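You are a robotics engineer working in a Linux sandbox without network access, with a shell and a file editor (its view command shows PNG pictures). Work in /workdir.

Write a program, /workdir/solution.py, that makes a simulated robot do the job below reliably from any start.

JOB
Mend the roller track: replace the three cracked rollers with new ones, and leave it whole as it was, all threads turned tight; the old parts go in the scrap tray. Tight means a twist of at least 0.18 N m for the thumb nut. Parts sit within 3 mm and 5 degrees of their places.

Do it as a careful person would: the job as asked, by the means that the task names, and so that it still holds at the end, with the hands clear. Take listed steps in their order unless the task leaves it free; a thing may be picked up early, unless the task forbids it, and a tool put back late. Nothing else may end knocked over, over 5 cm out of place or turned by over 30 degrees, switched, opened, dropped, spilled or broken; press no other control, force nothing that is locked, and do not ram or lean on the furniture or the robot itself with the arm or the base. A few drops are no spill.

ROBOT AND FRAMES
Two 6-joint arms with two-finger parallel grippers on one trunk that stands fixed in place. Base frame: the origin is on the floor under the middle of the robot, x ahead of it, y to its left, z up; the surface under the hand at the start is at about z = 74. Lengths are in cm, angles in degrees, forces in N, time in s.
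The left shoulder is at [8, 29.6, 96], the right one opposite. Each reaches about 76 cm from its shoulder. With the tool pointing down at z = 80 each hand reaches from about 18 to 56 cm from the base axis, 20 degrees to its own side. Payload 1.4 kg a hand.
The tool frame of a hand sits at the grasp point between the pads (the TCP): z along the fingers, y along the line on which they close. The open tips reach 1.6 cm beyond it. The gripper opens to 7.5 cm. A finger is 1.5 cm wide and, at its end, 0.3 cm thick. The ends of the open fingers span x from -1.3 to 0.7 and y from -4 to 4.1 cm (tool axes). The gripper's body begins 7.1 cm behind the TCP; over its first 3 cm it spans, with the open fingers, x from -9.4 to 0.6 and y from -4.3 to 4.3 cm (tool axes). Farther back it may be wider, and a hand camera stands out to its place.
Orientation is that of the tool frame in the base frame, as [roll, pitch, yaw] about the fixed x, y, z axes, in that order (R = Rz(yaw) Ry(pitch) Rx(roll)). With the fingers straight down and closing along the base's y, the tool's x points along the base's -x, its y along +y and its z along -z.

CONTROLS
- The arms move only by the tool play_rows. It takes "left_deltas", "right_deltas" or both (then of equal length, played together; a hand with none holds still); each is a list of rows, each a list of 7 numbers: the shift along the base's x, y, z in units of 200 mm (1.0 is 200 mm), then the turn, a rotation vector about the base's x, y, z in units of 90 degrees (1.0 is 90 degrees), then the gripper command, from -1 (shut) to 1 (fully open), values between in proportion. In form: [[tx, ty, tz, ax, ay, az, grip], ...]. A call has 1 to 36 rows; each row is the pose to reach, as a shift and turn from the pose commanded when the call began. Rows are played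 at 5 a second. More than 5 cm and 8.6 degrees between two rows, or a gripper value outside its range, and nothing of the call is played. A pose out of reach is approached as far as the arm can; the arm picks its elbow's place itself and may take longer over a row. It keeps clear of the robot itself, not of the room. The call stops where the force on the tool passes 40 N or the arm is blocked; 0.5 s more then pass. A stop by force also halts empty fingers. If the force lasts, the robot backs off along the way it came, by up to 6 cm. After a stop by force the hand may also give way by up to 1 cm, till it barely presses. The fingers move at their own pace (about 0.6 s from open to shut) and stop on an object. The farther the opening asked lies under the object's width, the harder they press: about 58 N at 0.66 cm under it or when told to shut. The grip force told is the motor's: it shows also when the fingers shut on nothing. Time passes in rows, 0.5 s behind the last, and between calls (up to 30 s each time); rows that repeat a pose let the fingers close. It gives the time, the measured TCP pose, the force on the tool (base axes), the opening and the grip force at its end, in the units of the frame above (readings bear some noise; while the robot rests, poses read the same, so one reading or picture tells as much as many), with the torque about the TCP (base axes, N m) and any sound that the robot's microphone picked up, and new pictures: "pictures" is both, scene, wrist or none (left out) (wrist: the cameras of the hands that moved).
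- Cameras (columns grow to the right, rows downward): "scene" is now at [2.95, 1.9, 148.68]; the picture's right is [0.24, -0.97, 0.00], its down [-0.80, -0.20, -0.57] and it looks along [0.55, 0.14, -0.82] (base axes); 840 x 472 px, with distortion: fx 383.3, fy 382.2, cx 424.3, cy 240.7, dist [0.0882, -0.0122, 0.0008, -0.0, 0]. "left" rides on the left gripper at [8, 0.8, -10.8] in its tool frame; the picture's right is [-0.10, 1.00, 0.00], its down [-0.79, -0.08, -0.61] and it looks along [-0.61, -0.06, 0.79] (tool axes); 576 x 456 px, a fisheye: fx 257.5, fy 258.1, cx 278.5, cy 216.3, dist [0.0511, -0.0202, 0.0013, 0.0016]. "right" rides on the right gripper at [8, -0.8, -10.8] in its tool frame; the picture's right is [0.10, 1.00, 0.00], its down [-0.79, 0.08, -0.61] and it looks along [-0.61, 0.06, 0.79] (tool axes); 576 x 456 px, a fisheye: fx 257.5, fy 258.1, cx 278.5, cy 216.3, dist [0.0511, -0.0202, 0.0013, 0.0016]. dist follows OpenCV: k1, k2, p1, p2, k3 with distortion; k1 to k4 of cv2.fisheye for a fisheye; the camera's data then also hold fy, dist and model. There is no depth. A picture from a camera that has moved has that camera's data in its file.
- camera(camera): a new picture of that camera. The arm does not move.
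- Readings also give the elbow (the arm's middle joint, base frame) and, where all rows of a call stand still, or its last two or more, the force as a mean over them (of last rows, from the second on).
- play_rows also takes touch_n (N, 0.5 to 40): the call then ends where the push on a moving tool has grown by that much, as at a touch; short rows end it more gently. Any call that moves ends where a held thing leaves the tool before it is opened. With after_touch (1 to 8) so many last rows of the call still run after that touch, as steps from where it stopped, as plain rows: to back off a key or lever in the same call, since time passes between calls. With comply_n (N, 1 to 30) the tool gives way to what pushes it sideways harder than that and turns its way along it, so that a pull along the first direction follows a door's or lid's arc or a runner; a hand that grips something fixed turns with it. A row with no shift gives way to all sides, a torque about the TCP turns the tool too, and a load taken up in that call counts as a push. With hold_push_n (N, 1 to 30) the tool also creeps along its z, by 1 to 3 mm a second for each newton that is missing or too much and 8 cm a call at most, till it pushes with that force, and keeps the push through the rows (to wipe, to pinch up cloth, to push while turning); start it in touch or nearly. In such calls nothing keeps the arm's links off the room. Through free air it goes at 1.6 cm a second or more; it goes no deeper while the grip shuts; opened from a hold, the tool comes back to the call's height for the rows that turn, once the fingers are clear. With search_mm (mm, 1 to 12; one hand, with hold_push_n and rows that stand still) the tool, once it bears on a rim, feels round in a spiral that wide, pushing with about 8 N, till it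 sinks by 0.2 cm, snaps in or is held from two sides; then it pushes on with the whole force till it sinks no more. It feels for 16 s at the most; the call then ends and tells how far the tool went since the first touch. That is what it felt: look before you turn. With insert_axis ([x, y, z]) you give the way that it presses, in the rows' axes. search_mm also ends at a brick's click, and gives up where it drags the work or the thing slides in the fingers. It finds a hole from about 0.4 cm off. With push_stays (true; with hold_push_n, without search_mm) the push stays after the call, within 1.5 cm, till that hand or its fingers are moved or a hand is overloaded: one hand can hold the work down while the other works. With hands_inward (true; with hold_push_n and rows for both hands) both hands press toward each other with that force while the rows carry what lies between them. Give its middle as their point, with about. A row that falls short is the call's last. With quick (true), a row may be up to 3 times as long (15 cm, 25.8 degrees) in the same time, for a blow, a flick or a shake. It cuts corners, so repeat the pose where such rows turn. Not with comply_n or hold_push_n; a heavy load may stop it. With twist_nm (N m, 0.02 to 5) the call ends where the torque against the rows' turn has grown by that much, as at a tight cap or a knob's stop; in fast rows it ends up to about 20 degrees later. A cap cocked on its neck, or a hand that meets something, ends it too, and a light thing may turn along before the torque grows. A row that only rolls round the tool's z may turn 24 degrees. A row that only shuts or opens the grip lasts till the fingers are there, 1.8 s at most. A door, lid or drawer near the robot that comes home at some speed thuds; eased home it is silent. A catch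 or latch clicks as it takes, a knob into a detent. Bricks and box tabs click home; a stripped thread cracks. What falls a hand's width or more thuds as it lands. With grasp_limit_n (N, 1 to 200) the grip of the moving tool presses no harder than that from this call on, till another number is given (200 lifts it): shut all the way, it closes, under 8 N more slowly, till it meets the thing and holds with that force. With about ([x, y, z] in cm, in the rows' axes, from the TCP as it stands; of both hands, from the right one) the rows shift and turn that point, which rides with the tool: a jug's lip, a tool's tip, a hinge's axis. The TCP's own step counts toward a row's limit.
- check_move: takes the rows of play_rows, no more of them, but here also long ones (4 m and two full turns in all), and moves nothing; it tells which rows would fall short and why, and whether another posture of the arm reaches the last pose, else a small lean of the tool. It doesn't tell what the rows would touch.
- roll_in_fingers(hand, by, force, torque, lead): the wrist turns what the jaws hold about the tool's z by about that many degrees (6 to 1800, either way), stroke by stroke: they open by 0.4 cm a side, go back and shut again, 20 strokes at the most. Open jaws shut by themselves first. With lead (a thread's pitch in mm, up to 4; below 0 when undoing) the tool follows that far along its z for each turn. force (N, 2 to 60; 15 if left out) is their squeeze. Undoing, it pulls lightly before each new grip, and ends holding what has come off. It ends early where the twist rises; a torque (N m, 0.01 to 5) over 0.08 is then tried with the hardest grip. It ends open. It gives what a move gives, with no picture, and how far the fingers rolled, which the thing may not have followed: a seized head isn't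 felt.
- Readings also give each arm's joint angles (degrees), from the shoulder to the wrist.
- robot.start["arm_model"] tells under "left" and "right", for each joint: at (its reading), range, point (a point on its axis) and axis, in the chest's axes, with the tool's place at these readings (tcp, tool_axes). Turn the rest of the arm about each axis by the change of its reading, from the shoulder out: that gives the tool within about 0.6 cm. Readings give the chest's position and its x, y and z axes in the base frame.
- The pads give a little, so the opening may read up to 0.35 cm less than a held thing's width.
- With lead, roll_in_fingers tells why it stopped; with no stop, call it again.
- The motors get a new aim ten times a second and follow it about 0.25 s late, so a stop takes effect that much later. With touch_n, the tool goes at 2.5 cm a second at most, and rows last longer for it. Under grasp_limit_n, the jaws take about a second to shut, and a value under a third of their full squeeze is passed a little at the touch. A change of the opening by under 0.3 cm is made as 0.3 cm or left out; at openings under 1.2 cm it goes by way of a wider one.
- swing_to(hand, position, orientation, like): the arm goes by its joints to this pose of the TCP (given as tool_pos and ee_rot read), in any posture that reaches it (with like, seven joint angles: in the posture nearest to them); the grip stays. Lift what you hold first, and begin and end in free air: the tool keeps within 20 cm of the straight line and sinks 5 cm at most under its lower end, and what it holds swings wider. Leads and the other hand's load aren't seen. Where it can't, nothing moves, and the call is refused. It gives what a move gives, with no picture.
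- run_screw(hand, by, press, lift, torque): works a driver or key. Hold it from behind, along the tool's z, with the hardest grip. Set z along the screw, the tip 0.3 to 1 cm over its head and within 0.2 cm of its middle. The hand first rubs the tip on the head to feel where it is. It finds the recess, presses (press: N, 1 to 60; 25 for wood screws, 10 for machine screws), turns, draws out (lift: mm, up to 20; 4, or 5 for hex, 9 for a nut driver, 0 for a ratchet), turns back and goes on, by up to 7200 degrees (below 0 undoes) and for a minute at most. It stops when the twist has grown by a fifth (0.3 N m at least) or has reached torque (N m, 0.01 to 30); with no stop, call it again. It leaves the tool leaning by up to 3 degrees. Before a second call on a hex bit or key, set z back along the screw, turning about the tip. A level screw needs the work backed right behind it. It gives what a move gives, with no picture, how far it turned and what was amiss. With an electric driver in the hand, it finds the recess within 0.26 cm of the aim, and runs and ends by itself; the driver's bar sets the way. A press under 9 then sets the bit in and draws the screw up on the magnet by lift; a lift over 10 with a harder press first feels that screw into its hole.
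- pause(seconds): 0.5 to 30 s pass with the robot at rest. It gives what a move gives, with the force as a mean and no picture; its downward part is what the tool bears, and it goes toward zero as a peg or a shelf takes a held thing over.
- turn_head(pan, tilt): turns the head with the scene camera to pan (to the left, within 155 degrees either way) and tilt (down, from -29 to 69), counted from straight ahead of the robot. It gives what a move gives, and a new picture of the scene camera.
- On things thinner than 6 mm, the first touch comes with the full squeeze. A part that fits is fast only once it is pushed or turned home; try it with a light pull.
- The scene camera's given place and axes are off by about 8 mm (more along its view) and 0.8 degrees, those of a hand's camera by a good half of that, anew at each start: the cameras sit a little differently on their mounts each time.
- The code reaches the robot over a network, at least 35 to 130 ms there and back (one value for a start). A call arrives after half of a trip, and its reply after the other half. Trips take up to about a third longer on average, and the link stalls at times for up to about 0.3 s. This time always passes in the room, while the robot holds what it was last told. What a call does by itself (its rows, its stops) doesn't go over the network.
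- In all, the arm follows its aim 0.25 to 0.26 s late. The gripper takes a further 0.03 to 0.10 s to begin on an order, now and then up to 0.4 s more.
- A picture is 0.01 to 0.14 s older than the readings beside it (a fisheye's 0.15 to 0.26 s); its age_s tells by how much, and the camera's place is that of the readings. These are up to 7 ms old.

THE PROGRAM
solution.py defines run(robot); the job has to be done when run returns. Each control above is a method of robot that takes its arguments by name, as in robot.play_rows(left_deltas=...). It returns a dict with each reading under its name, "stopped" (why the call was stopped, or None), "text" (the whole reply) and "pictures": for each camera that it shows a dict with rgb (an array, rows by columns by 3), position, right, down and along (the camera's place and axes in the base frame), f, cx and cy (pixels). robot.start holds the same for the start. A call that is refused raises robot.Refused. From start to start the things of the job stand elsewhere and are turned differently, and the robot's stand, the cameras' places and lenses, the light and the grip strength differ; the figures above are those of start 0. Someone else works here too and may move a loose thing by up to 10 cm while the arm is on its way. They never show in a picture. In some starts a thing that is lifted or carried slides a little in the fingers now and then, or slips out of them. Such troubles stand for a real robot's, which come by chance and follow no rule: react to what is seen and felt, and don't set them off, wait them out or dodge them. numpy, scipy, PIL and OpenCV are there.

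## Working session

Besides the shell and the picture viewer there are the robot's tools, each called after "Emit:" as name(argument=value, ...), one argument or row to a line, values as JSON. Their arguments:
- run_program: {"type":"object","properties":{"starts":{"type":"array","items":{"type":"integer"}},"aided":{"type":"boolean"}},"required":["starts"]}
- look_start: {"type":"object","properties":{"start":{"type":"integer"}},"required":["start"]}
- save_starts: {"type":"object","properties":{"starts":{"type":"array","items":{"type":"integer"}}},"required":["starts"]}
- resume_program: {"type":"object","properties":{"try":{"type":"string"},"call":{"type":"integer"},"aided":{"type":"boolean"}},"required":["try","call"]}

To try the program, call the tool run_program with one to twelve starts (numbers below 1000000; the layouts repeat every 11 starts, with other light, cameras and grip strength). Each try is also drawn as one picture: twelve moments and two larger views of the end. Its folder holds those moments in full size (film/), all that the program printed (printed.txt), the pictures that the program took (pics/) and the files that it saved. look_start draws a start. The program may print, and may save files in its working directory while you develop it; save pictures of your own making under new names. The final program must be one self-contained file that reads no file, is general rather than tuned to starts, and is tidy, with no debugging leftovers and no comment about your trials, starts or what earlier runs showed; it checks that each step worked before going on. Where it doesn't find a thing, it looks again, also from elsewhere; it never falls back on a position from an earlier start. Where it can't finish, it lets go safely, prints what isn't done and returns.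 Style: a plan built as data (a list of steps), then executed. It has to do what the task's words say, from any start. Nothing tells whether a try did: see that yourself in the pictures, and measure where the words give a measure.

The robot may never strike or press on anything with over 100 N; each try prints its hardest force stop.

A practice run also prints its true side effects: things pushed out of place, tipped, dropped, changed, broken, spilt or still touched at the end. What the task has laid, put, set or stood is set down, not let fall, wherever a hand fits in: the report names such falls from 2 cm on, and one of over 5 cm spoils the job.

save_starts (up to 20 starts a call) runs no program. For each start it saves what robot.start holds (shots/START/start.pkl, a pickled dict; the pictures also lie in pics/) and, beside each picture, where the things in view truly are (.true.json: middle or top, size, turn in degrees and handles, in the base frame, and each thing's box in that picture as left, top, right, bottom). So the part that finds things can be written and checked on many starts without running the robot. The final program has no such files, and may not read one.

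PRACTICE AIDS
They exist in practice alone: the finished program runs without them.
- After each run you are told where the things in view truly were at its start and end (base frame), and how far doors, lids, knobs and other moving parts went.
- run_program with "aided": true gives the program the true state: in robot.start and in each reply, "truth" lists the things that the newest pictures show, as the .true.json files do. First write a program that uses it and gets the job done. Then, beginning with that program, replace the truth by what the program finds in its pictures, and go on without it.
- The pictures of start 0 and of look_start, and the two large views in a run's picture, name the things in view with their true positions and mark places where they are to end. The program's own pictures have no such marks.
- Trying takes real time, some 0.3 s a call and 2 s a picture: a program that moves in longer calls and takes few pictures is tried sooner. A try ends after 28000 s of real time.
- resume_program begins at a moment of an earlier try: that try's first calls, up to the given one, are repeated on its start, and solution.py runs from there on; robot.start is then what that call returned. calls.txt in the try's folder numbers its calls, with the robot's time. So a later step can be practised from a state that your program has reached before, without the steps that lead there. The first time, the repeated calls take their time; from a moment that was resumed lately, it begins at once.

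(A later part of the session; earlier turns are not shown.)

View /workdir/tmp/a.png

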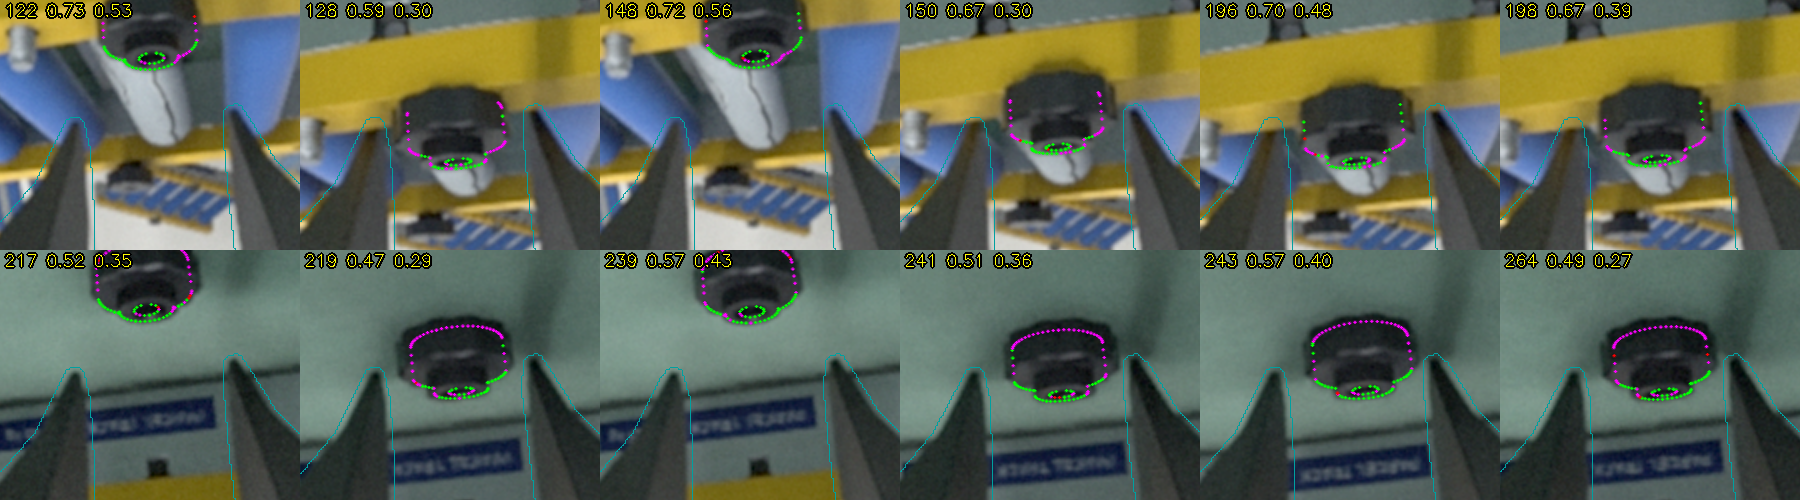

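```bash
cd /workdir && wc -l src/*.py && ls runs | tail -8 && cat tmp/v.py
```

```text
   90 src/a_geometry.py
  314 src/b_vision.py
  186 src/c_arm.py
  189 src/d_parts.py
  268 src/e_bench.py
  182 src/f_hands.py
  483 src/g_job.py
 1712 total
044_start3
044_start4
044_start5
044_start6
044_start7
044_start8
044_start9
045_start7
exec(open('/workdir/dev.py').read())
r='045_start7'; F,C=fits(r); ims=[]
pics=sorted((f for f in glob.glob(rundir(r)+'/pics/*.png')),key=lambda f:int(os.path.basename(f).split('_')[0]))
cams=[int(l.split()[0]) for l in open(rundir(r)+'/calls.txt') if l.split()[-1] in('camera','turn_head')]
def picture(r,call,cam='left'):
    p=pics[cams.index(call)-len(cams)][:-4]
    j=json.load(open(p+'.json')); j['rgb']=cv2.imread(p+'.png')[:,:,::-1].copy(); return j
for c in (122,128,148,150,196,198,217,219,239,241,243,264):
    fs=[f for f in F if f['call']==c and len(f['shapes'])==4]; v=view_of(r,fs[0]); f=max(fs,key=lambda f:f['share'])
    q=redo(r,f,v); ims.append(draw(v,[q],2,(210,130,150,125),f"{c} {q.share:.2f} {q.firm:.2f}"))
tile(ims,6)
for n,k,x in C:
    if 236<=n<=245 and k=='play_rows': print(n,x['left_tool_pos'],x['left_ee_rot'],x['left_force'],x['left_moment'],x['left_gripper_width'])
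    if n in(130,199): print(n,x['left_tool_pos'],x['left_force'],x['left_gripper_width'])
```

```bash
cd /workdir && cat src/a_geometry.py src/b_*.py
```

```text
import re
from contextlib import suppress

import cv2
import numpy as np
from scipy.optimize import least_squares
from scipy.spatial.transform import Rotation


# ---------------------------------------------------------------- rigid motions (cm, degrees)

def pose(xyz=(0, 0, 0), turn=(0, 0, 0)):
    """4x4 pose from a place and a rotation vector."""
    T = np.eye(4)
    T[:3, :3] = cv2.Rodrigues(np.radians(np.asarray(turn, float)))[0]
    T[:3, 3] = xyz
    return T


def inv(T):
    out = np.eye(4)
    out[:3, :3] = T[:3, :3].T
    out[:3, 3] = -T[:3, :3].T @ T[:3, 3]
    return out


def apply(T, points):
    return np.asarray(points, float) @ T[:3, :3].T + T[:3, 3]


def turn_of(T):
    return Rotation.from_matrix(T[:3, :3]).as_rotvec(degrees=True)


def twist_of(T):
    return np.r_[T[:3, 3], turn_of(T)]


def yaw_of(T):
    return np.degrees(np.arctan2(-T[0, 1], T[1, 1]))


def flat(x, y, z, yaw=0.0):
    return pose((x, y, z), (0, 0, yaw))


def pitched(angle):
    return pose(turn=(0, angle, 0))


def lying(height, slope=0.0, yaw=0.0):
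    return flat(0, 0, height, yaw) @ pitched(slope)


def slope_of(T):
    return np.degrees(np.arccos(np.clip(T[2, 2], -1, 1)))


def levelled(T, z=None):
    return flat(T[0, 3], T[1, 3], T[2, 3] if z is None else z, yaw_of(T))


def step_between(A, B):
    """Shift and turn, along the axes in which both are given, that take pose A to pose B."""
    return np.r_[B[:3, 3] - A[:3, 3], turn_of(B @ inv(A))]


def is_near(A, B, shift, turn):
    step = step_between(A, B)
    return np.linalg.norm(step[:3]) < shift and np.linalg.norm(step[3:]) < turn


def stepped(T, step):
    out = pose(turn=step[3:]) @ T
    out[:3, 3] = T[:3, 3] + step[:3]
    return out


def raised(T, by):
    return pose((0, 0, by)) @ T


def unit(v):
    return v / (np.linalg.norm(v, axis=-1, keepdims=True) + 1e-12)


def hand_pose(xyz, yaw=0.0, lean=0.0):
    """Tool pose: fingers down, leant forward by lean, closing across the direction yaw."""
    return flat(*xyz, yaw) @ pitched(180 - lean)


# ---------------------------------------------------------------- pictures

class View:
    """One picture with its lens, its colour measures and the pixels that may be used."""

    def __init__(self, picture):
        self.lens = picture
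        self.place = np.eye(4)
        self.place[:3, :3] = Rotation.from_matrix(
            np.c_[picture["right"], picture["down"], picture["along"]]).as_matrix()
        self.place[:3, 3] = picture["position"]
        self.fisheye = picture.get("model") == "fisheye"
        rgb = picture["rgb"].astype(np.float32)
        lit = cv2.blur(rgb.sum(2), (9, 9)) > 24
        self.rgb = cv2.GaussianBlur(rgb * np.float32(70 / rgb[lit].mean()), (0, 0), 0.7)
        r, g, b = cv2.split(self.rgb)
        self.sharp = {"yellow": (r + g) / 2 - b, "blue": b - (r + g) / 2, "pale": r + b - g,
                      "dark": -(r + g + b) / 3, "black": -18 * (r + g + b + 15) ** 0.4}
        r, g, b = cv2.split(cv2.GaussianBlur(self.rgb, (0, 0), 1.0))
        total = r + g + b + 30
        self.sharp["drab"] = self.sharp["black"] + 150 * (r + b - 2 * g) / total
        self.tint = {"yellow": np.clip(((np.minimum(r, 1.1 * g) - b) / total - 0.08) / 0.12, 0, 1),
                     "blue": np.clip(((b - np.maximum(r, 0.9 * g)) / total - 0.07) / 0.1, 0, 1),
                     "red": np.clip(((r - np.maximum(1.5 * g, b)) / total - 0.02) / 0.1, 0, 1)}
        # The tray counts as one red shape, with its label and what lies in it.
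        self.sharp["tray"] = 40 * cv2.morphologyEx(self.tint["red"], cv2.MORPH_CLOSE, np.ones((41, 41), np.uint8))
        self.free = np.ones(rgb.shape[:2], np.uint8)
        if self.fisheye:
            v, u = np.indices(self.free.shape)
            self.free[np.hypot(u - picture["cx"], v - picture["cy"]) > 1.08 * picture["f"]] = 0

    def project(self, points):
        X, k = apply(inv(self.place), points), self.lens["dist"]
        x, y, z = X[..., 0], X[..., 1], X[..., 2]
        if self.fisheye:
            r = np.hypot(x, y) + 1e-9
            t = np.arctan2(r, z)
            t2 = t * t
            s = t * (1 + t2 * (k[0] + t2 * (k[1] + t2 * (k[2] + t2 * k[3])))) / r
            x, y = s * x, s * y
        else:
            x, y = x / np.maximum(z, 1e-3), y / np.maximum(z, 1e-3)
            r2 = np.minimum(x * x + y * y, 3.5)
            s = 1 + r2 * (k[0] + r2 * (k[1] + r2 * k[4]))
            x, y = (s * x + 2 * k[2] * x * y + k[3] * (r2 + 2 * x * x),
                    s * y + 2 * k[3] * x * y + k[2] * (r2 + 2 * y * y))
        return np.stack([self.lens["f"] * x + self.lens["cx"],
                         self.lens.get("fy", self.lens["f"]) * y + self.lens["cy"]], -1)

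    @staticmethod
    def sample(image, uv, mode=cv2.INTER_LINEAR):
        uv = np.asarray(uv, np.float32)
        if uv.size == 0:
            return np.zeros(uv.shape[:-1] + image.shape[2:], image.dtype)
        out = cv2.remap(image, uv.reshape(len(uv), -1, 2), None, mode)
        return out.reshape(uv.shape[:-1] + image.shape[2:])

    def usable(self, uv):
        return self.sample(self.free, uv, cv2.INTER_NEAREST) > 0

    def cover(self, pixels):
        """Rules out a polygon of the picture, with a small margin."""
        polygon = [np.round(pixels).astype(np.int32)]
        cv2.fillPoly(self.free, polygon, 0)
        cv2.polylines(self.free, polygon, True, 0, 4)

    def find_edges(self, uv, normal, colours, reach):
        """Distance along each outward normal to where that colour ends, and how clear it is."""
        steps = np.arange(-reach - 1.5, reach + 1.6, 0.5)
        tangent = normal[:, ::-1] * [1, -1]
        grid = (uv[:, None, None] + steps[None, :, None, None] * normal[:, None, None]
                + np.array([-1.5, 0, 1.5])[None, None, :, None] * tangent[:, None, None])
        level = np.zeros(grid.shape[:2])
        for colour in set(colours):
            pick = colours == colour
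            by_tint = reach > 3 and colour in self.tint
            image = 40 * self.tint[colour] if by_tint else self.sharp[colour]
            level[pick] = self.sample(image, grid[pick]).mean(2)
        free = self.usable(grid[:, :, 1])
        fall = np.where(free[:, :-4] & free[:, 4:], level[:, :-4] - level[:, 4:], 0)
        at = steps[2:-2]
        k = np.argmax(fall[:, 1:-1] * np.exp(-0.35 * (at[1:-1] / reach) ** 2), 1) + 1
        rows = np.arange(len(k))
        a, b, c = fall[rows, k - 1], fall[rows, k], fall[rows, k + 1]
        peak = (b >= 0.97 * np.maximum(a, c)) & (np.minimum(a, c) > 0)
        shift = np.clip(0.5 * (a - c) / np.minimum(a - 2 * b + c, -1e-6), -1, 1)
        return at[k] + 0.5 * shift, np.clip((b - 3) / 10, 0, 1) * peak


# ---------------------------------------------------------------- shapes

class Box:
    solid = True

    def __init__(self, centre, size, colour=None, weight=1.0):
        self.centre, self.half = np.array(centre, float), np.array(size, float) / 2
        self.colour, self.weight = colour, weight

    def outline(self, eye, gap):
        """Points on the outline seen from eye, the outline's direction and the way inward."""
        eye, out = eye - self.centre, []
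        for a, b, c in ((0, 1, 2), (1, 2, 0), (2, 0, 1)):
            for sb, sc in ((1, 1), (1, -1), (-1, 1), (-1, -1)):
                if (sb * eye[b] > self.half[b]) == (sc * eye[c] > self.half[c]):
                    continue
                n = max(2, int(2 * self.half[a] / (gap if self.half[a] > 2 else gap / 2)))
                row = np.zeros((n, 3, 3))
                row[:, 0, a] = np.linspace(-1, 1, n + 2)[1:-1] * self.half[a]
                row[:, 0, b], row[:, 0, c] = sb * self.half[b], sc * self.half[c]
                row[:, 0] += self.centre
                row[:, 1, a] = 1
                row[:, 2, b], row[:, 2, c] = -sb, -sc
                out.append(row)
        return np.concatenate(out) if out else np.zeros((0, 3, 3))

    def hides(self, eye, points):
        d = points - eye
        d = np.where(np.abs(d) < 1e-9, 1e-9, d)
        a, b = (self.centre - self.half - eye) / d, (self.centre + self.half - eye) / d
        enter, leave = np.minimum(a, b).max(1), np.maximum(a, b).min(1)
        return (enter < leave) & (enter < 0.995) & (leave > 0)


class Cylinder:
    """It may end in caps of another colour. One that faces a way (1, -1) is a mark on another shape."""

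    def __init__(self, centre, axis, radius, length, colour=None, weight=1.0, caps=0.0, faces=0):
        self.centre, self.radius, self.half = np.array(centre, float), radius, length / 2
        self.axes = np.roll(np.eye(3), -axis, 0)
        self.colour, self.weight, self.caps, self.faces, self.solid = colour, weight, caps, faces, not faces

    def outline(self, eye, gap):
        e = self.axes @ (eye - self.centre)
        if self.faces and not 0.2 < self.faces * unit(e)[0] < 0.96:  # straight on, one looks through a hole
            return np.zeros((0, 3, 3))
        away, facing, out = np.hypot(e[1], e[2]), np.arctan2(e[2], e[1]), []
        spread = np.arccos(min(1.0, self.radius / away)) if self.half > 0 else 0.0

        def add(along, angle, straight):
            along, angle = np.broadcast_arrays(along, angle)
            c, s, zero = np.cos(angle), np.sin(angle), np.zeros(len(angle))
            point = np.c_[along, self.radius * c, self.radius * s]
            way = np.c_[zero + 1, zero, zero] if straight else np.c_[zero, -s, c]
            inward = np.c_[zero, -c, -s]
            if not straight and self.half > 0:
                inward = np.c_[-np.sign(along), zero, zero]
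            out.append(np.stack([point, way, inward], 1))

        if spread > 0:
            n = max(2, int(2 * self.half / gap))
            for side in (-1, 1):
                add(np.linspace(-1, 1, n + 2)[1:-1] * self.half, facing + side * spread, True)
        n = max(12, int(4 * np.pi * self.radius / gap))
        angle = (np.arange(n) + 0.5) / n * 2 * np.pi - np.pi
        for end in ((-1, 1) if self.half > 0 else (np.sign(e[0]),)):
            beyond = end * e[0] > self.half and not self.caps
            keep = np.abs(angle) > spread if beyond else np.abs(angle) < spread
            add(end * self.half, facing + angle[keep], False)
        rows = np.concatenate(out) @ self.axes
        rows[:, 0] += self.centre
        return rows

    def hides(self, eye, points):
        e, d = self.axes @ (eye - self.centre), (points - eye) @ self.axes.T
        a = d[:, 1] ** 2 + d[:, 2] ** 2 + 1e-12
        b = d[:, 1] * e[1] + d[:, 2] * e[2]
        root = b * b - a * (e[1] ** 2 + e[2] ** 2 - self.radius ** 2)
        s = np.sqrt(np.maximum(root, 0))
        along = np.where(np.abs(d[:, 0]) < 1e-9, 1e-9, d[:, 0])
        u, v = (-self.half - self.caps - e[0]) / along, (self.half + self.caps - e[0]) / along
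        enter = np.maximum((-b - s) / a, np.minimum(u, v))
        leave = np.minimum((-b + s) / a, np.maximum(u, v))
        return (root > 0) & (enter < leave) & (enter < 0.995) & (leave > 0)


class Line:
    """A fixed edge from a to b, with its colour on the side that inward points to."""

    solid = False

    def __init__(self, a, b, inward, colour, weight=1.0):
        self.a, self.b, self.inward = np.array(a, float), np.array(b, float), np.array(inward, float)
        self.colour, self.weight = colour, weight

    def outline(self, eye, gap):
        n = max(2, int(np.linalg.norm(self.b - self.a) / gap))
        points = self.a + ((np.arange(n) + 0.5) / n)[:, None] * (self.b - self.a)
        return np.stack(np.broadcast_arrays(points, unit(self.b - self.a), self.inward), 1)


# ---------------------------------------------------------------- fitting shapes to a picture

NEAR, WIDE = (12, 8, 5, 3, 2.5, 2), (25, 20, 15, 10, 6, 4, 3, 2.5, 2)  # pixels within which edges are sought


class Fit:
    """Pose of a set of shapes, found from their edges in one picture.

    guess and spread (cm and degrees along the shapes' axes, or those given) say what is known
    beforehand; others are (shapes, pose) pairs that may stand in front. share tells how much of
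    the outline was met, firm the same for those edges that fix the worse known of its x and y.
    """

    def __init__(self, view, shapes, guess, spread, others=(), reaches=NEAR, gap=0.5, begin=None, axes=None):
        self.view, self.shapes, self.others, self.gap = view, shapes, others, gap
        self.T = guess if begin is None else begin
        to = np.eye(6) if axes is None else np.kron(np.eye(2), (inv(axes) @ guess)[:3, :3])
        known = to.T @ np.diag(np.asarray(spread, float) ** -2) @ to
        self.share, self.firm, self.count = 0.0, 0.0, 0
        for reach in reaches:
            points, uv, normal, colours, weight = self.edges()
            if len(points) < 6:
                break
            offset, clear = view.find_edges(uv, normal, colours, reach)
            target = uv + offset[:, None] * normal
            for scale in (0.6, 0.35, 0.25):
                miss, slope = self.misses(points, normal, target)
                w = weight * clear / (1 + (miss / max(scale * reach, 0.6)) ** 2) ** 2
                info = slope.T @ (slope * w[:, None]) / (1.0 + reach / 4) ** 2
                pull = slope.T @ (w * miss) / (1.0 + reach / 4) ** 2
                step = np.linalg.solve(info + known, pull - known @ twist_of(inv(guess) @ self.T))
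                self.T = self.T @ pose(step[:3], step[3:])
            good = (np.abs(miss) < 0.6 * reach) & (clear > 0.15)
            self.count, self.share = int(good.sum()), float(weight @ good / weight.sum())
            telling = weight[:, None] * (slope @ to[:2].T) ** 2
            self.firm = float((good @ telling / (telling.sum(0) + 1e-9)).min())
            self.last = uv, normal, miss, clear, colours, points

    def edges(self):
        eye = (inv(self.T) @ self.view.place)[:3, 3]
        drawn = [(s, s.outline(eye, self.gap)) for s in self.shapes if s.colour]
        rows = np.concatenate([r for _, r in drawn])
        owner = np.concatenate([np.full(len(r), k) for k, (_, r) in enumerate(drawn)])
        points, way, inward = rows[:, 0], rows[:, 1], rows[:, 2]
        across = unit(np.cross(way, points - eye))
        across *= -np.sign(np.sum(across * inward, 1))[:, None]
        uv = self.view.project(apply(self.T, points))
        keep = self.view.usable(uv)
        margin = across * np.linalg.norm(points - eye, axis=1)[:, None] * 0.008
        for shapes, T in ((self.shapes, self.T), *self.others):
            to = inv(T) @ self.T
            probes = apply(to, np.vstack([points + margin, points - margin]))
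            for shape in (s for s in shapes if s.solid):
                own = np.array([shapes is self.shapes and (s is shape or not s.solid) for s, _ in drawn])[owner]
                keep &= own | ~shape.hides(apply(to, eye), probes).reshape(2, -1).any(0)
                if shapes is self.shapes and shape.colour == "drab":  # black shows no edge against black
                    keep &= own | ~shape.hides(eye, eye + 2 * (points + margin - eye))
        points, uv, way, across, owner = (a[keep] for a in (points, uv, way, across, owner))
        tangent = self.view.project(apply(self.T, points + 0.05 * way)) - uv
        normal = unit(tangent)[:, ::-1] * [1, -1]
        crowded = np.clip(np.linalg.norm(tangent, axis=1) * self.gap / 0.05 / 4, 0.1, 1.5)
        outward = self.view.project(apply(self.T, points + 0.05 * across)) - uv
        normal *= np.sign(np.sum(normal * outward, 1))[:, None]
        return (points, uv, normal, np.array([s.colour for s, _ in drawn])[owner],
                np.array([s.weight for s, _ in drawn])[owner] * crowded)

    def misses(self, points, normal, target):
        uv = self.view.project(apply(self.T, points))
        moved = [self.view.project(apply(self.T @ pose(d[:3], d[3:]), points)) for d in 1e-3 * np.eye(6)]
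        return (np.sum((target - uv) * normal, 1),
                np.stack([np.sum((m - uv) * normal, 1) for m in moved], 1) / 1e-3)


# ---------------------------------------------------------------- searching the whole table

class TopView:
    """The colours of a picture, laid out on a level plane over the table."""

    CELL, CORNER, SIZE = 0.3, np.array([20.0, -34.0]), (200, 350)

    def __init__(self, view, height):
        self.height = height
        grid = np.moveaxis(np.indices(self.SIZE), 0, -1) * self.CELL + self.CORNER
        self.points = np.dstack([grid, np.full(self.SIZE, height)])
        uv = view.project(self.points)
        ahead = unit(apply(inv(view.place), self.points))[..., 2] > 0.45
        self.seen = view.usable(uv) & ahead
        self.maps = {name: view.sample(tint, uv) for name, tint in view.tint.items()}
        r, g, b = cv2.split(view.sample(cv2.GaussianBlur(view.rgb, (0, 0), 1.0), uv))
        light, green = r + g + b + 1, (2 * g - r - b) / (r + g + b + 30)
        plain = 1 - np.clip(sum(self.maps.values()), 0, 1)
        sure = self.seen & (plain > 0.9)
        sure &= green >= np.percentile(green[sure], 60) if sure.any() else False
        table_green, table_light = (np.median(a[sure]) if sure.any() else 1 for a in (green, light))
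        table = np.clip(3 * green / table_green - 1.2, 0, 1) * plain
        self.maps["drab"] = np.clip(5 - 4 * light / table_light, 0, 1) * plain * (1 - table)
        self.maps["pale"] = np.clip(4 * light / table_light - 3, 0, 1) * plain * (1 - table)
        cool = (b - r) / (light + 30)
        self.maps["table"] = table * np.clip(2.5 + 30 * (cool - (np.median(cool[sure]) if sure.any() else 0)), 0, 1)
        self.maps = {name: (m * self.seen).astype(np.float32) for name, m in self.maps.items()}

    def score(self, pattern, yaw):
        """How well the patches (colour, x, y, length, width, weight) match, at each cell."""
        half = int(max(np.hypot(abs(p[1]) + p[3] / 2, abs(p[2]) + p[4] / 2) for p in pattern) / self.CELL)
        offsets = (np.moveaxis(np.indices((2 * half + 1,) * 2), 0, -1) - half) * self.CELL
        local = offsets @ flat(0, 0, 0, yaw)[:2, :2]
        kernels = {}
        for colour, x, y, length, width, weight in pattern:
            inside = (np.abs(local - (x, y)) <= (length / 2, width / 2)).all(2)
            kernels[colour] = kernels.get(colour, 0) + inside * weight / inside.sum()
        return sum(cv2.filter2D(self.maps[colour], -1, kernel, borderType=cv2.BORDER_CONSTANT)
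                   for colour, kernel in kernels.items())

    def search(self, pattern, yaws, least=0.45, most=10):
        """Level poses at which the pattern scores at least that much, the best first."""
        scores = np.array([self.score(pattern, yaw) for yaw in yaws])
        best, found = scores.max(0), []
        while best.max() > least and len(found) < most:
            i, j = np.unravel_index(best.argmax(), best.shape)
            x, y = self.CORNER + self.CELL * np.array([i, j])
            found.append(flat(x, y, self.height, yaws[scores[:, i, j].argmax()]))
            best[(np.abs(apply(inv(found[-1]), self.points)[..., :2]) < pattern[0][3:5]).all(2)] = 0
        return found
```

```bash
cd /workdir && cat src/c_arm.py src/d_parts.py
```

```text
# ---------------------------------------------------------------- the arm

class Trouble(Exception):
    """A step did not turn out as it should."""


class Arm:
    """A soft arm with its hand camera. Poses are those of the true fingers, not the read ones."""

    JOINTS = [0, 1, 3, 4, 5, 6]
    # A finger's outline (y from its pad): the outer edge, the tip, then the back edge.
    FINGER = np.array([(0.8, 2.6, -6.1), (0.72, 2.0, -4.16), (0.73, 1.56, -3.13), (0.71, 0.756, -1.17),
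                       (0.7, 0.339, 1.2), (0.69, 0.26, 1.565), (0.68, 0.027, 1.57), (-0.36, 0.013, 1.61),
                       (-1.69, 0.014, 0.17), (-4.05, 0.17, -2.49), (-7.2, 0.3, -6.1)])
    # A shiver that dies away lets the joints come to rest in the middle of their friction.
    SHIVER = (2, -1.8, 1.5, -1.2, 0.9, -0.6, 0.3, 0, 0)
    SHIVER_JOINTS = np.array([0.2, 0.5, -0.45, 0.25, -0.22, 0.24])
    STIFFNESS = np.array([108, 108, 68, 13.5, 13.5, 13.5])  # N m per radian
    # Points under the gripper's body and the camera's case.
    BULK = np.array([(x, y, np.interp(x, (0.6, 4, 6, 10.3), (-7.1, -10, -8.6, -11)))
                     for x in np.linspace(-9.4, 10.3, 21) for y in np.linspace(-4.3, 4.3, 9)])

    def __init__(self, robot, side):
        self.robot, self.side, self.reply = robot, side, robot.start
        self.skew = np.eye(4)
        self.aim = self.tool
        self.opening, self.view = 7.5, None
        self.mount = inv(self.tool) @ View(robot.start["pictures"][side]).place
        model, chest = robot.start["arm_model"][side], np.array(robot.start["chest position"])
        self.zero, self.limits, self.pivots, self.axes = (
            np.array(model[key])[self.JOINTS] for key in ("at", "range", "point", "axis"))
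        self.pivots, self.axes = self.pivots + chest, unit(self.axes)
        self.home = pose(model["tcp"] + chest,
                         Rotation.from_matrix(np.transpose(model["tool_axes"])).as_rotvec(degrees=True))

    def reading(self, name):
        return np.array(self.reply[f"{self.side}_{name}"])

    @property
    def tool(self):
        turn = Rotation.from_euler("xyz", self.reading("ee_rot"), degrees=True).as_rotvec(degrees=True)
        return pose(self.reading("tool_pos"), turn) @ self.skew

    @property
    def width(self):
        return float(self.reading("gripper_width"))

    def chain(self, angles):
        """The tool's pose at these joint angles, and its step for a degree of each joint."""
        T, pivots, axes = np.eye(4), [], []
        for pivot, axis, angle in zip(self.pivots, self.axes, angles - self.zero):
            pivots.append(apply(T, pivot))
            axes.append(T[:3, :3] @ axis)
            T = T @ pose(pivot) @ pose(turn=axis * angle) @ pose(-pivot)
        T = T @ self.home @ self.skew
        return T, np.hstack([np.radians(np.cross(axes, T[:3, 3] - pivots)), axes]).T

    def reaches(self, goal, bend=25):
        """Whether the pose is reached with the elbow bent so far and no joint at its end."""
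        angles, weight = np.array([0, 45, 70, 50, 90, 0.0]), np.array([1, 1, 1, 0.35, 0.35, 0.35])
        for _ in range(50):
            T, slope = self.chain(angles)
            miss, slope = weight * step_between(T, goal), weight[:, None] * slope
            if np.linalg.norm(miss) < 0.02:
                return angles[2] > bend
            change = np.linalg.solve(slope.T @ slope + 2e-4 * np.eye(6), slope.T @ miss)
            angles = np.clip(angles + change / max(1, np.abs(change).max() / 15),
                             self.limits[:, 0] + 4, self.limits[:, 1] - 4)
        return False

    def play(self, path, openings=None, may_stop=False, **options):
        """Plays one row for each pose of the path; tells whether it got to the end."""
        openings = [self.opening] * len(path) if openings is None else openings
        while path:
            begin = self.aim @ inv(self.skew)
            rows = [[*map(float, step_between(begin, T @ inv(self.skew)) / np.repeat([20, 90], 3)),
                     float(np.clip(opening / 3.75 - 1, -1, 1))] for T, opening in zip(path[:36], openings)]
            self.reply = self.robot.play_rows(**{f"{self.side}_deltas": rows}, **options)
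            short = re.search(r"out of reach.*?row (\d+)", self.reply["text"])  # such a row ends the call
            done = int(np.clip(int(short[1]), 1, len(rows))) if short else len(rows)
            self.aim, self.opening, self.view = path[done - 1], openings[done - 1], None
            failed = self.reply["stopped"] or short and not is_near(self.aim, self.tool, 2.5, 8)
            if failed or short:
                self.aim = self.tool
            if failed and may_stop:
                return False
            if failed:
                raise Trouble((self.reply["stopped"] or "the place is out of reach").split(";")[0])
            path, openings = path[done:], openings[done:]
        return True

    def line(self, *goals, pace=1.0):
        """Rows from the present aim through the goals; each leg starts and ends gently."""
        path = [self.aim]
        for goal in goals:
            begin, step = path[-1], step_between(path[-1], goal)
            count = int(max(np.linalg.norm(step[:3]) / 2.4, np.linalg.norm(step[3:]) / 5.5) / pace) + 1
            for t in np.arange(1, count + 1) / count:
                path.append(stepped(begin, step * (t + t * t * (3 - 2 * t)) / 2))
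        return path[1:]

    def slope(self):
        return self.chain(self.reading("joint angles")[self.JOINTS])[1]

    def shiver(self, about):
        step = self.slope() @ self.SHIVER_JOINTS
        return [stepped(about, a * step) for a in self.SHIVER]

    def bearing_down(self, T, force):
        """The aim at which the tool, held up at T, bears straight down with that force."""
        slope = self.slope()
        torques = -force * np.degrees(slope[2]) / 100
        return stepped(T, slope @ np.degrees(torques / self.STIFFNESS))

    def move(self, *goals, pace=1.0):
        self.play(self.line(*goals, pace=pace))

    def press(self, *goals, pace=0.3):
        """Aims beyond what is touched; the joints' softness makes a light, steady force of it."""
        self.play(self.line(*goals, pace=pace) + self.shiver(goals[-1]))

    def rub(self, T):
        """Bears lightly on what holds the tool up at T and feels round for a hole."""
        aim, turns = self.bearing_down(T, 1.8), np.arange(1, 26) / 7
        spiral = np.minimum(0.2 + 0.12 * turns, 0.6) * np.exp(2j * np.pi * turns)
        self.play(self.line(aim, pace=0.2) + [pose((d.real, d.imag, 0)) @ aim for d in spiral]
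                  + self.shiver(aim)[2:])

    def settle(self, *goals, pace=1.0):
        """Comes to rest in free air, and learns how far the tool hangs from its aim."""
        self.press(*goals, pace=pace)
        lag = step_between(self.aim, self.tool)
        if np.linalg.norm(lag[:3]) > 1.0 and np.linalg.norm(self.reading("force")) > 5:
            raise Trouble("the hand meets something")
        self.aim = stepped(self.aim, lag * (1.0 if np.linalg.norm(lag[:3]) > 0.3 else 0.6))

    def set_jaws(self, opening):
        self.play([self.aim] * 2, [opening] * 2)

    def finger_outlines(self, width):
        return [(self.FINGER + (0, width / 2, 0)) * (1, sign, 1) for sign in (-1, 1)]

    def look(self):
        """The picture of the hand's camera since the last move, with the hand itself ruled out."""
        if self.view is None:
            self.view = view = View(self.robot.camera(camera=self.side)["pictures"][self.side])
            view.place = self.tool @ self.mount
            fingers = [view.project(apply(self.tool, outline)) for outline in self.finger_outlines(self.width)]
            for finger in fingers:
                view.cover(finger)
            (u0, v0), (u1, v1) = fingers[0][0], fingers[1][0]
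            view.cover([(u0, v0 - 3), (u1, v1 - 3), (u1 + 70, 460), (u0 - 70, 460)])
        return self.view

    def find_mount(self):
        """Finds where the camera truly sits from the dark fingers in its picture."""
        view = View(self.robot.camera(camera=self.side)["pictures"][self.side])
        view.place = self.mount
        edges = [Line(p[k], p[k + 1], (0, -sign, 0) if k < 5 else (0, 0, -1) if k == 5 else (0, sign, 0), "dark")
                 for p, sign in zip(self.finger_outlines(self.width), (-1, 1)) for k in range(1, 9)]
        rows = np.concatenate([edge.outline(None, 0.25) for edge in edges])
        shifts = np.stack(np.meshgrid(*[np.arange(-1.5, 1.51, 0.1)] * 3), -1).reshape(-1, 1, 3)
        inner, outer = (view.sample(view.sharp["dark"], view.project(rows[:, 0] + shifts + side * rows[:, 2]))
                        for side in (0.12, -0.12))
        begin = pose(shifts[np.clip(inner - outer, -10, 12).mean(1).argmax(), 0])
        fit = Fit(view, edges, np.eye(4), (1, 1, 1, 0.3, 0.3, 0.3), reaches=(4, 3, 2, 2), gap=0.25, begin=begin)
        if fit.share > 0.7:
            self.mount = inv(fit.T) @ self.mount
        return fit.share > 0.7

    def find_skew(self, sightings):
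        """Learns how the fingers lie against their readings from (tool, seen) poses of one level thing."""
        sightings = [(tool @ inv(self.skew), inv(seen) @ tool, seen) for tool, seen in sightings]
        first = levelled(sightings[0][2])

        def misses(p):
            skew, thing = pose(p[:3], p[3:6]), first @ pose(p[6:9], p[9:])
            return np.concatenate([p[:6] / np.repeat([0.3, 4], 3), p[9:11] / 0.3] + [
                step_between(read @ skew, thing @ tool) / np.repeat([0.12, 0.3], 3) for read, tool, _ in sightings])

        p = least_squares(misses, np.zeros(12), loss="soft_l1").x
        skew = pose(p[:3], p[3:6])
        self.aim, self.skew = self.aim @ inv(self.skew) @ skew, skew
        return first @ pose(p[6:9], p[9:])


# ---------------------------------------------------------------- the things of the job
# The track's frame: origin on the table under its middle, x along the rollers, away from the robot.

TABLE = 74.0
SLOTS = (13.0, 7.8, 2.6, -2.6, -7.8, -13.0)
RAIL, RAIL_TOP, RAIL_LENGTH = 8.7, 4.6, 32.4
AXLE_HEIGHT, AXLE_REACH = 4.0, 8.9
STUD_TOP, PITCH, THREAD_LENGTH = 7.35, 0.125, 0.78
BAR_SEAT = pose((-RAIL, 0, 5.4))
TRACK_PATTERN = [("blue", 0, 0, 13, 29, 0.8), ("yellow", RAIL, 0, 2.4, RAIL_LENGTH, 0.7),
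                 ("yellow", RAIL, 0, 5, RAIL_LENGTH + 6, -0.3)]


def in_slot(slot, tip_x=AXLE_REACH, tip_z=AXLE_HEIGHT, tilt=0.0):
    """A roller's pose in the track, by the tip of its far axle and how far its near end is lifted."""
    return pose((tip_x, slot, tip_z), (0, tilt, 0)) @ pose((-AXLE_REACH, 0, 0))


def on_stud(rise, yaw):
    """The near nut's pose, that far above its seat, for a hand at that yaw."""
    return flat(-RAIL, 0, 6.95 + rise, yaw + 90)


def roller_shapes(colour, at=(0, 0, 0), weight=1.0):
    return [Cylinder(at, 0, 1.6, 14.4, colour, weight, caps=0.3)]


def bar_shapes(x=0.0, z=0.0):
    holes = [Cylinder((x, y, z + 0.8), 2, 0.36, 0, "dark", 0.7, faces=1) for y in (-10.4, 10.4)]
    return [Box((x, 0, z), (2, RAIL_LENGTH, 1.6), "yellow")] + holes


def nut_shapes(x=0.0, z=0.0, colour=None):
    return [Cylinder((x, 0, z + 0.25), 2, 1.4, 1.0, colour), Cylinder((x, 0, z - 0.5), 2, 0.8, 0.5, colour)]


def frame_shapes(slots_show):
    """The rails, the stud, the far bar and its nut; the near rail's notched top shows with its bar off."""
    shapes = [Box((x, 0, RAIL_TOP / 2), (2, RAIL_LENGTH, RAIL_TOP)) for x in (-RAIL, RAIL)]
    shapes += bar_shapes(RAIL, 5.4) + nut_shapes(RAIL, 6.95) + [Cylinder((-RAIL, 0, 6), 2, 0.4, 2.7)]
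    ends = [-RAIL_LENGTH / 2] + [y + d for y in sorted(SLOTS) for d in (-0.67, 0.67)] + [RAIL_LENGTH / 2]
    front, back = -RAIL - 1, -RAIL + 1
    for a, b in zip(ends[::2], ends[1::2]) if slots_show else ():
        shapes += [Line((front, a, RAIL_TOP), (front, b, RAIL_TOP), (1, 0, 0), "pale"),
                   Line((front, a, RAIL_TOP), (back, a, RAIL_TOP), (0, 1, 0), "pale", 0.7),
                   Line((front, b, RAIL_TOP), (back, b, RAIL_TOP), (0, -1, 0), "pale", 0.7)]
    return shapes


def strip_pattern(colour, length, width, margin=1.5, against=1.0):
    """A strip of a colour, and a margin in which that colour counts against it."""
    outer = (length + 2 * margin, width + 2 * margin)
    return [(colour, 0, 0, length, width, 1 + against * length * width / np.prod(outer)),
            (colour, 0, 0, *outer, -against)]


class Part:
    """A loose thing: seat is its pose in the track while it is fitted there, T its last known
    pose in the room, in_hand its pose in the tool while it is held. Each kind also tells:

    size     its length, width and height
    turns    the turns about its z that leave it the same
    coarse   how much less exact than usual its shapes are
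    points   how many points of its outline have to show where it is sought
    heights  its height on the table and on top of the track
    lies     the heights and turns at which it may come to lie
    spread   how far it may be from where it is expected, lying; slide: the same in the fingers
    grips    poses of the hand on it, the proper one first; width: the opening on it
    leeway   how far it may have slid from the proper grip and still be fitted
    """

    turns, coarse, points = (0, 180), 1, 80

    def __init__(self, seat=None, T=None):
        self.seat, self.T, self.in_hand, self.aside = seat, T, None, False

    def is_shown(self, fit, least):
        return fit.share > least and fit.firm > 0.3 and fit.count > 15

    def has_fallen_over(self, T):
        return slope_of(T) > 40

    def ways(self, T):
        """The poses that describe the part at T, each with a grip for it; the better ones first."""
        poses = sorted((T @ pose(turn=(0, 0, turn)) for turn in self.turns), key=lambda T: -T[0, 0])
        return [(T, grip) for grip in self.grips for T in poses]

    def corners(self):
        return (np.indices((2, 2, 2)).reshape(3, -1).T - 0.5) * self.size


class Roller(Part):
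    size, width = (2 * AXLE_REACH, 3.2, 3.2), 3.2
    heights = (2.0, 6.8)
    lies = (lying(2.0), lying(4.0), lying(4.0, 17), lying(5.0, -17), lying(6.8))
    spread, slide = (1.5, 1.5, 1.0, 0.01, 5, 4), (0.5, 0.1, 0.4, 0.1, 4, 1)
    leeway = (1.2, 1, 0.6, 15, 8, 5)
    near_end = [Cylinder((-8.85, 0, 0), 0, 0.4, 0, "pale", 0.5, faces=-1),
                Cylinder((-7.35, 0, 0), 0, 1.575, 0.3, "dark", faces=-1)]

    def __init__(self, colour, seat=None, T=None):
        super().__init__(seat, T)
        self.colour, self.cracked = colour, colour == "pale"
        self.name = "cracked roller" if self.cracked else "sound roller"
        self.shapes = roller_shapes(colour) + self.near_end
        self.pattern = strip_pattern(colour, 14.4, 3.2, 1.2)
        # Fingertips that reached lower on a new roller would pinch the ridges of its rest.
        depth = 0.7 if self.cracked else 1.05
        self.grips = (hand_pose((-4, 0, depth), 0, 38), hand_pose((0, 0, depth)))

    def has_fallen_over(self, T):
        return False

    def fitted_shapes(self):
        return roller_shapes(self.colour, self.seat[:3, 3], 0.3 if self.cracked else 0.6)


class Bar(Part):
    name, size, width = "guide bar", (2, RAIL_LENGTH, 1.6), 2.0
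    heights = (0.8, 7.0)
    lies = (lying(0.8), lying(5.4), lying(7.0), lying(1.0, 90), lying(6.6, 90))
    spread, slide = (1.5, 1.5, 0.7, 3, 0.7, 4), (0.05, 0.5, 0.3, 3, 0.5, 1)
    leeway = (1, 2.5, 0.7, 10, 5, 5)
    shapes = bar_shapes() + [Cylinder((0, 0, 0.8), 2, 0.47, 0, "dark", 2.0, faces=1)]
    pattern = strip_pattern("yellow", 2.4, RAIL_LENGTH)
    grips = (hand_pose((0, 0, 1.35), -90),)

    def fitted_shapes(self):
        return bar_shapes(*self.seat[[0, 2], 3])

    def ways(self, T):
        if not self.has_fallen_over(T):
            return super().ways(T)
        grip = pitched(-90) @ hand_pose((0, 0, 1.7), -90)
        return [(level @ pitched(90), grip) for level, _ in super().ways(levelled(T))]

    def righted(self):
        """Its pose over the table when it is tipped so far that it will fall flat."""
        return [lying(1.25, 40)]


class Nut(Part):
    name, size, width = "thumb nut", (2.9, 2.9, 1.5), 2.85
    turns, points = (0, 45, 90, 135, -45), 35
    heights = (0.75, 6.95)
    lies = (*(lying(height, slope) for height in (0.75, 5.5, 6.95) for slope in (0, 180)),
            *(lying(1.4, 90, yaw) for yaw in range(0, 360, 30)))
    spread, slide = (1.5, 1.5, 0.05, 0.1, 0.1, 0.01), (0.2, 0.3, 0.01, 0.03, 0.03, 0.01)
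    leeway = (0.6, 0.6, 0.6, 5, 5, 5)
    shapes = nut_shapes(colour="drab") + [
        Cylinder((0, 0, 0.75 * side), 2, 0.37, 0, "black", 3.0, faces=side) for side in (1, -1)]
    pattern = strip_pattern("drab", 2.5, 2.5, 2, 2)
    grips = (hand_pose((0, 0, 1.35), -90),)

    def fitted_shapes(self):
        return nut_shapes(*self.seat[[0, 2], 3])

    def ways(self, T):
        """It is gripped leaning, so that leaning the other way turns it from head to rim to upright."""
        if not self.has_fallen_over(T):
            return super().ways(T)
        head = apply(T, (0, 0, 0.25))
        stances = [(yaw_of(T) + yaw, lean) for yaw, lean in ((180, 42), (0, -30), (0, -15), (0, 0))]
        if slope_of(T) > 135:
            head[2] += 0.65
            stances = [(yaw, 42) for yaw in sorted(range(-150, 151, 30), key=abs)]
        return [(T, inv(T) @ hand_pose(head, *stance) @ pose((0, 0, -1))) for stance in stances]

    def righted(self):
        """Its poses over the table when the hand has leant over as far as it can, or it is upright."""
        least = -36 if slope_of(self.T) > 135 else -30
        T = min((hand_pose((0, 0, 0), 0, lean) @ self.in_hand for lean in range(least, 43, 6)), key=slope_of)
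        height = np.interp(slope_of(T), (30, 90), (0.9, 1.4))
        return [flat(0, 0, height, yaw) @ pose(turn=turn_of(T)) for yaw in range(0, 360, 45)]


class Tray(Part):
    name, size, width = "scrap tray", (22.4, 13.9, 4), 3.2
    heights, lies, coarse = (2.0,), (lying(2.0),), 2.5
    spread = (2.5, 2.5, 1, 1, 1, 5)
    shapes = [Box((0, 0, 0), size, "tray")]
    pattern = strip_pattern("red", 22.5, 14)
    # It is never gripped: above these poses a hand that holds a roller sees it well.
    grips = tuple(pose((-4, 0, 0), (roll, 0, 0)) @ hand_pose((-4, 0, 0.7), 0, 38) for roll in (-20, -32))

    def is_shown(self, fit, least):
        return fit.share > 0.5 and fit.firm > 0.2
```

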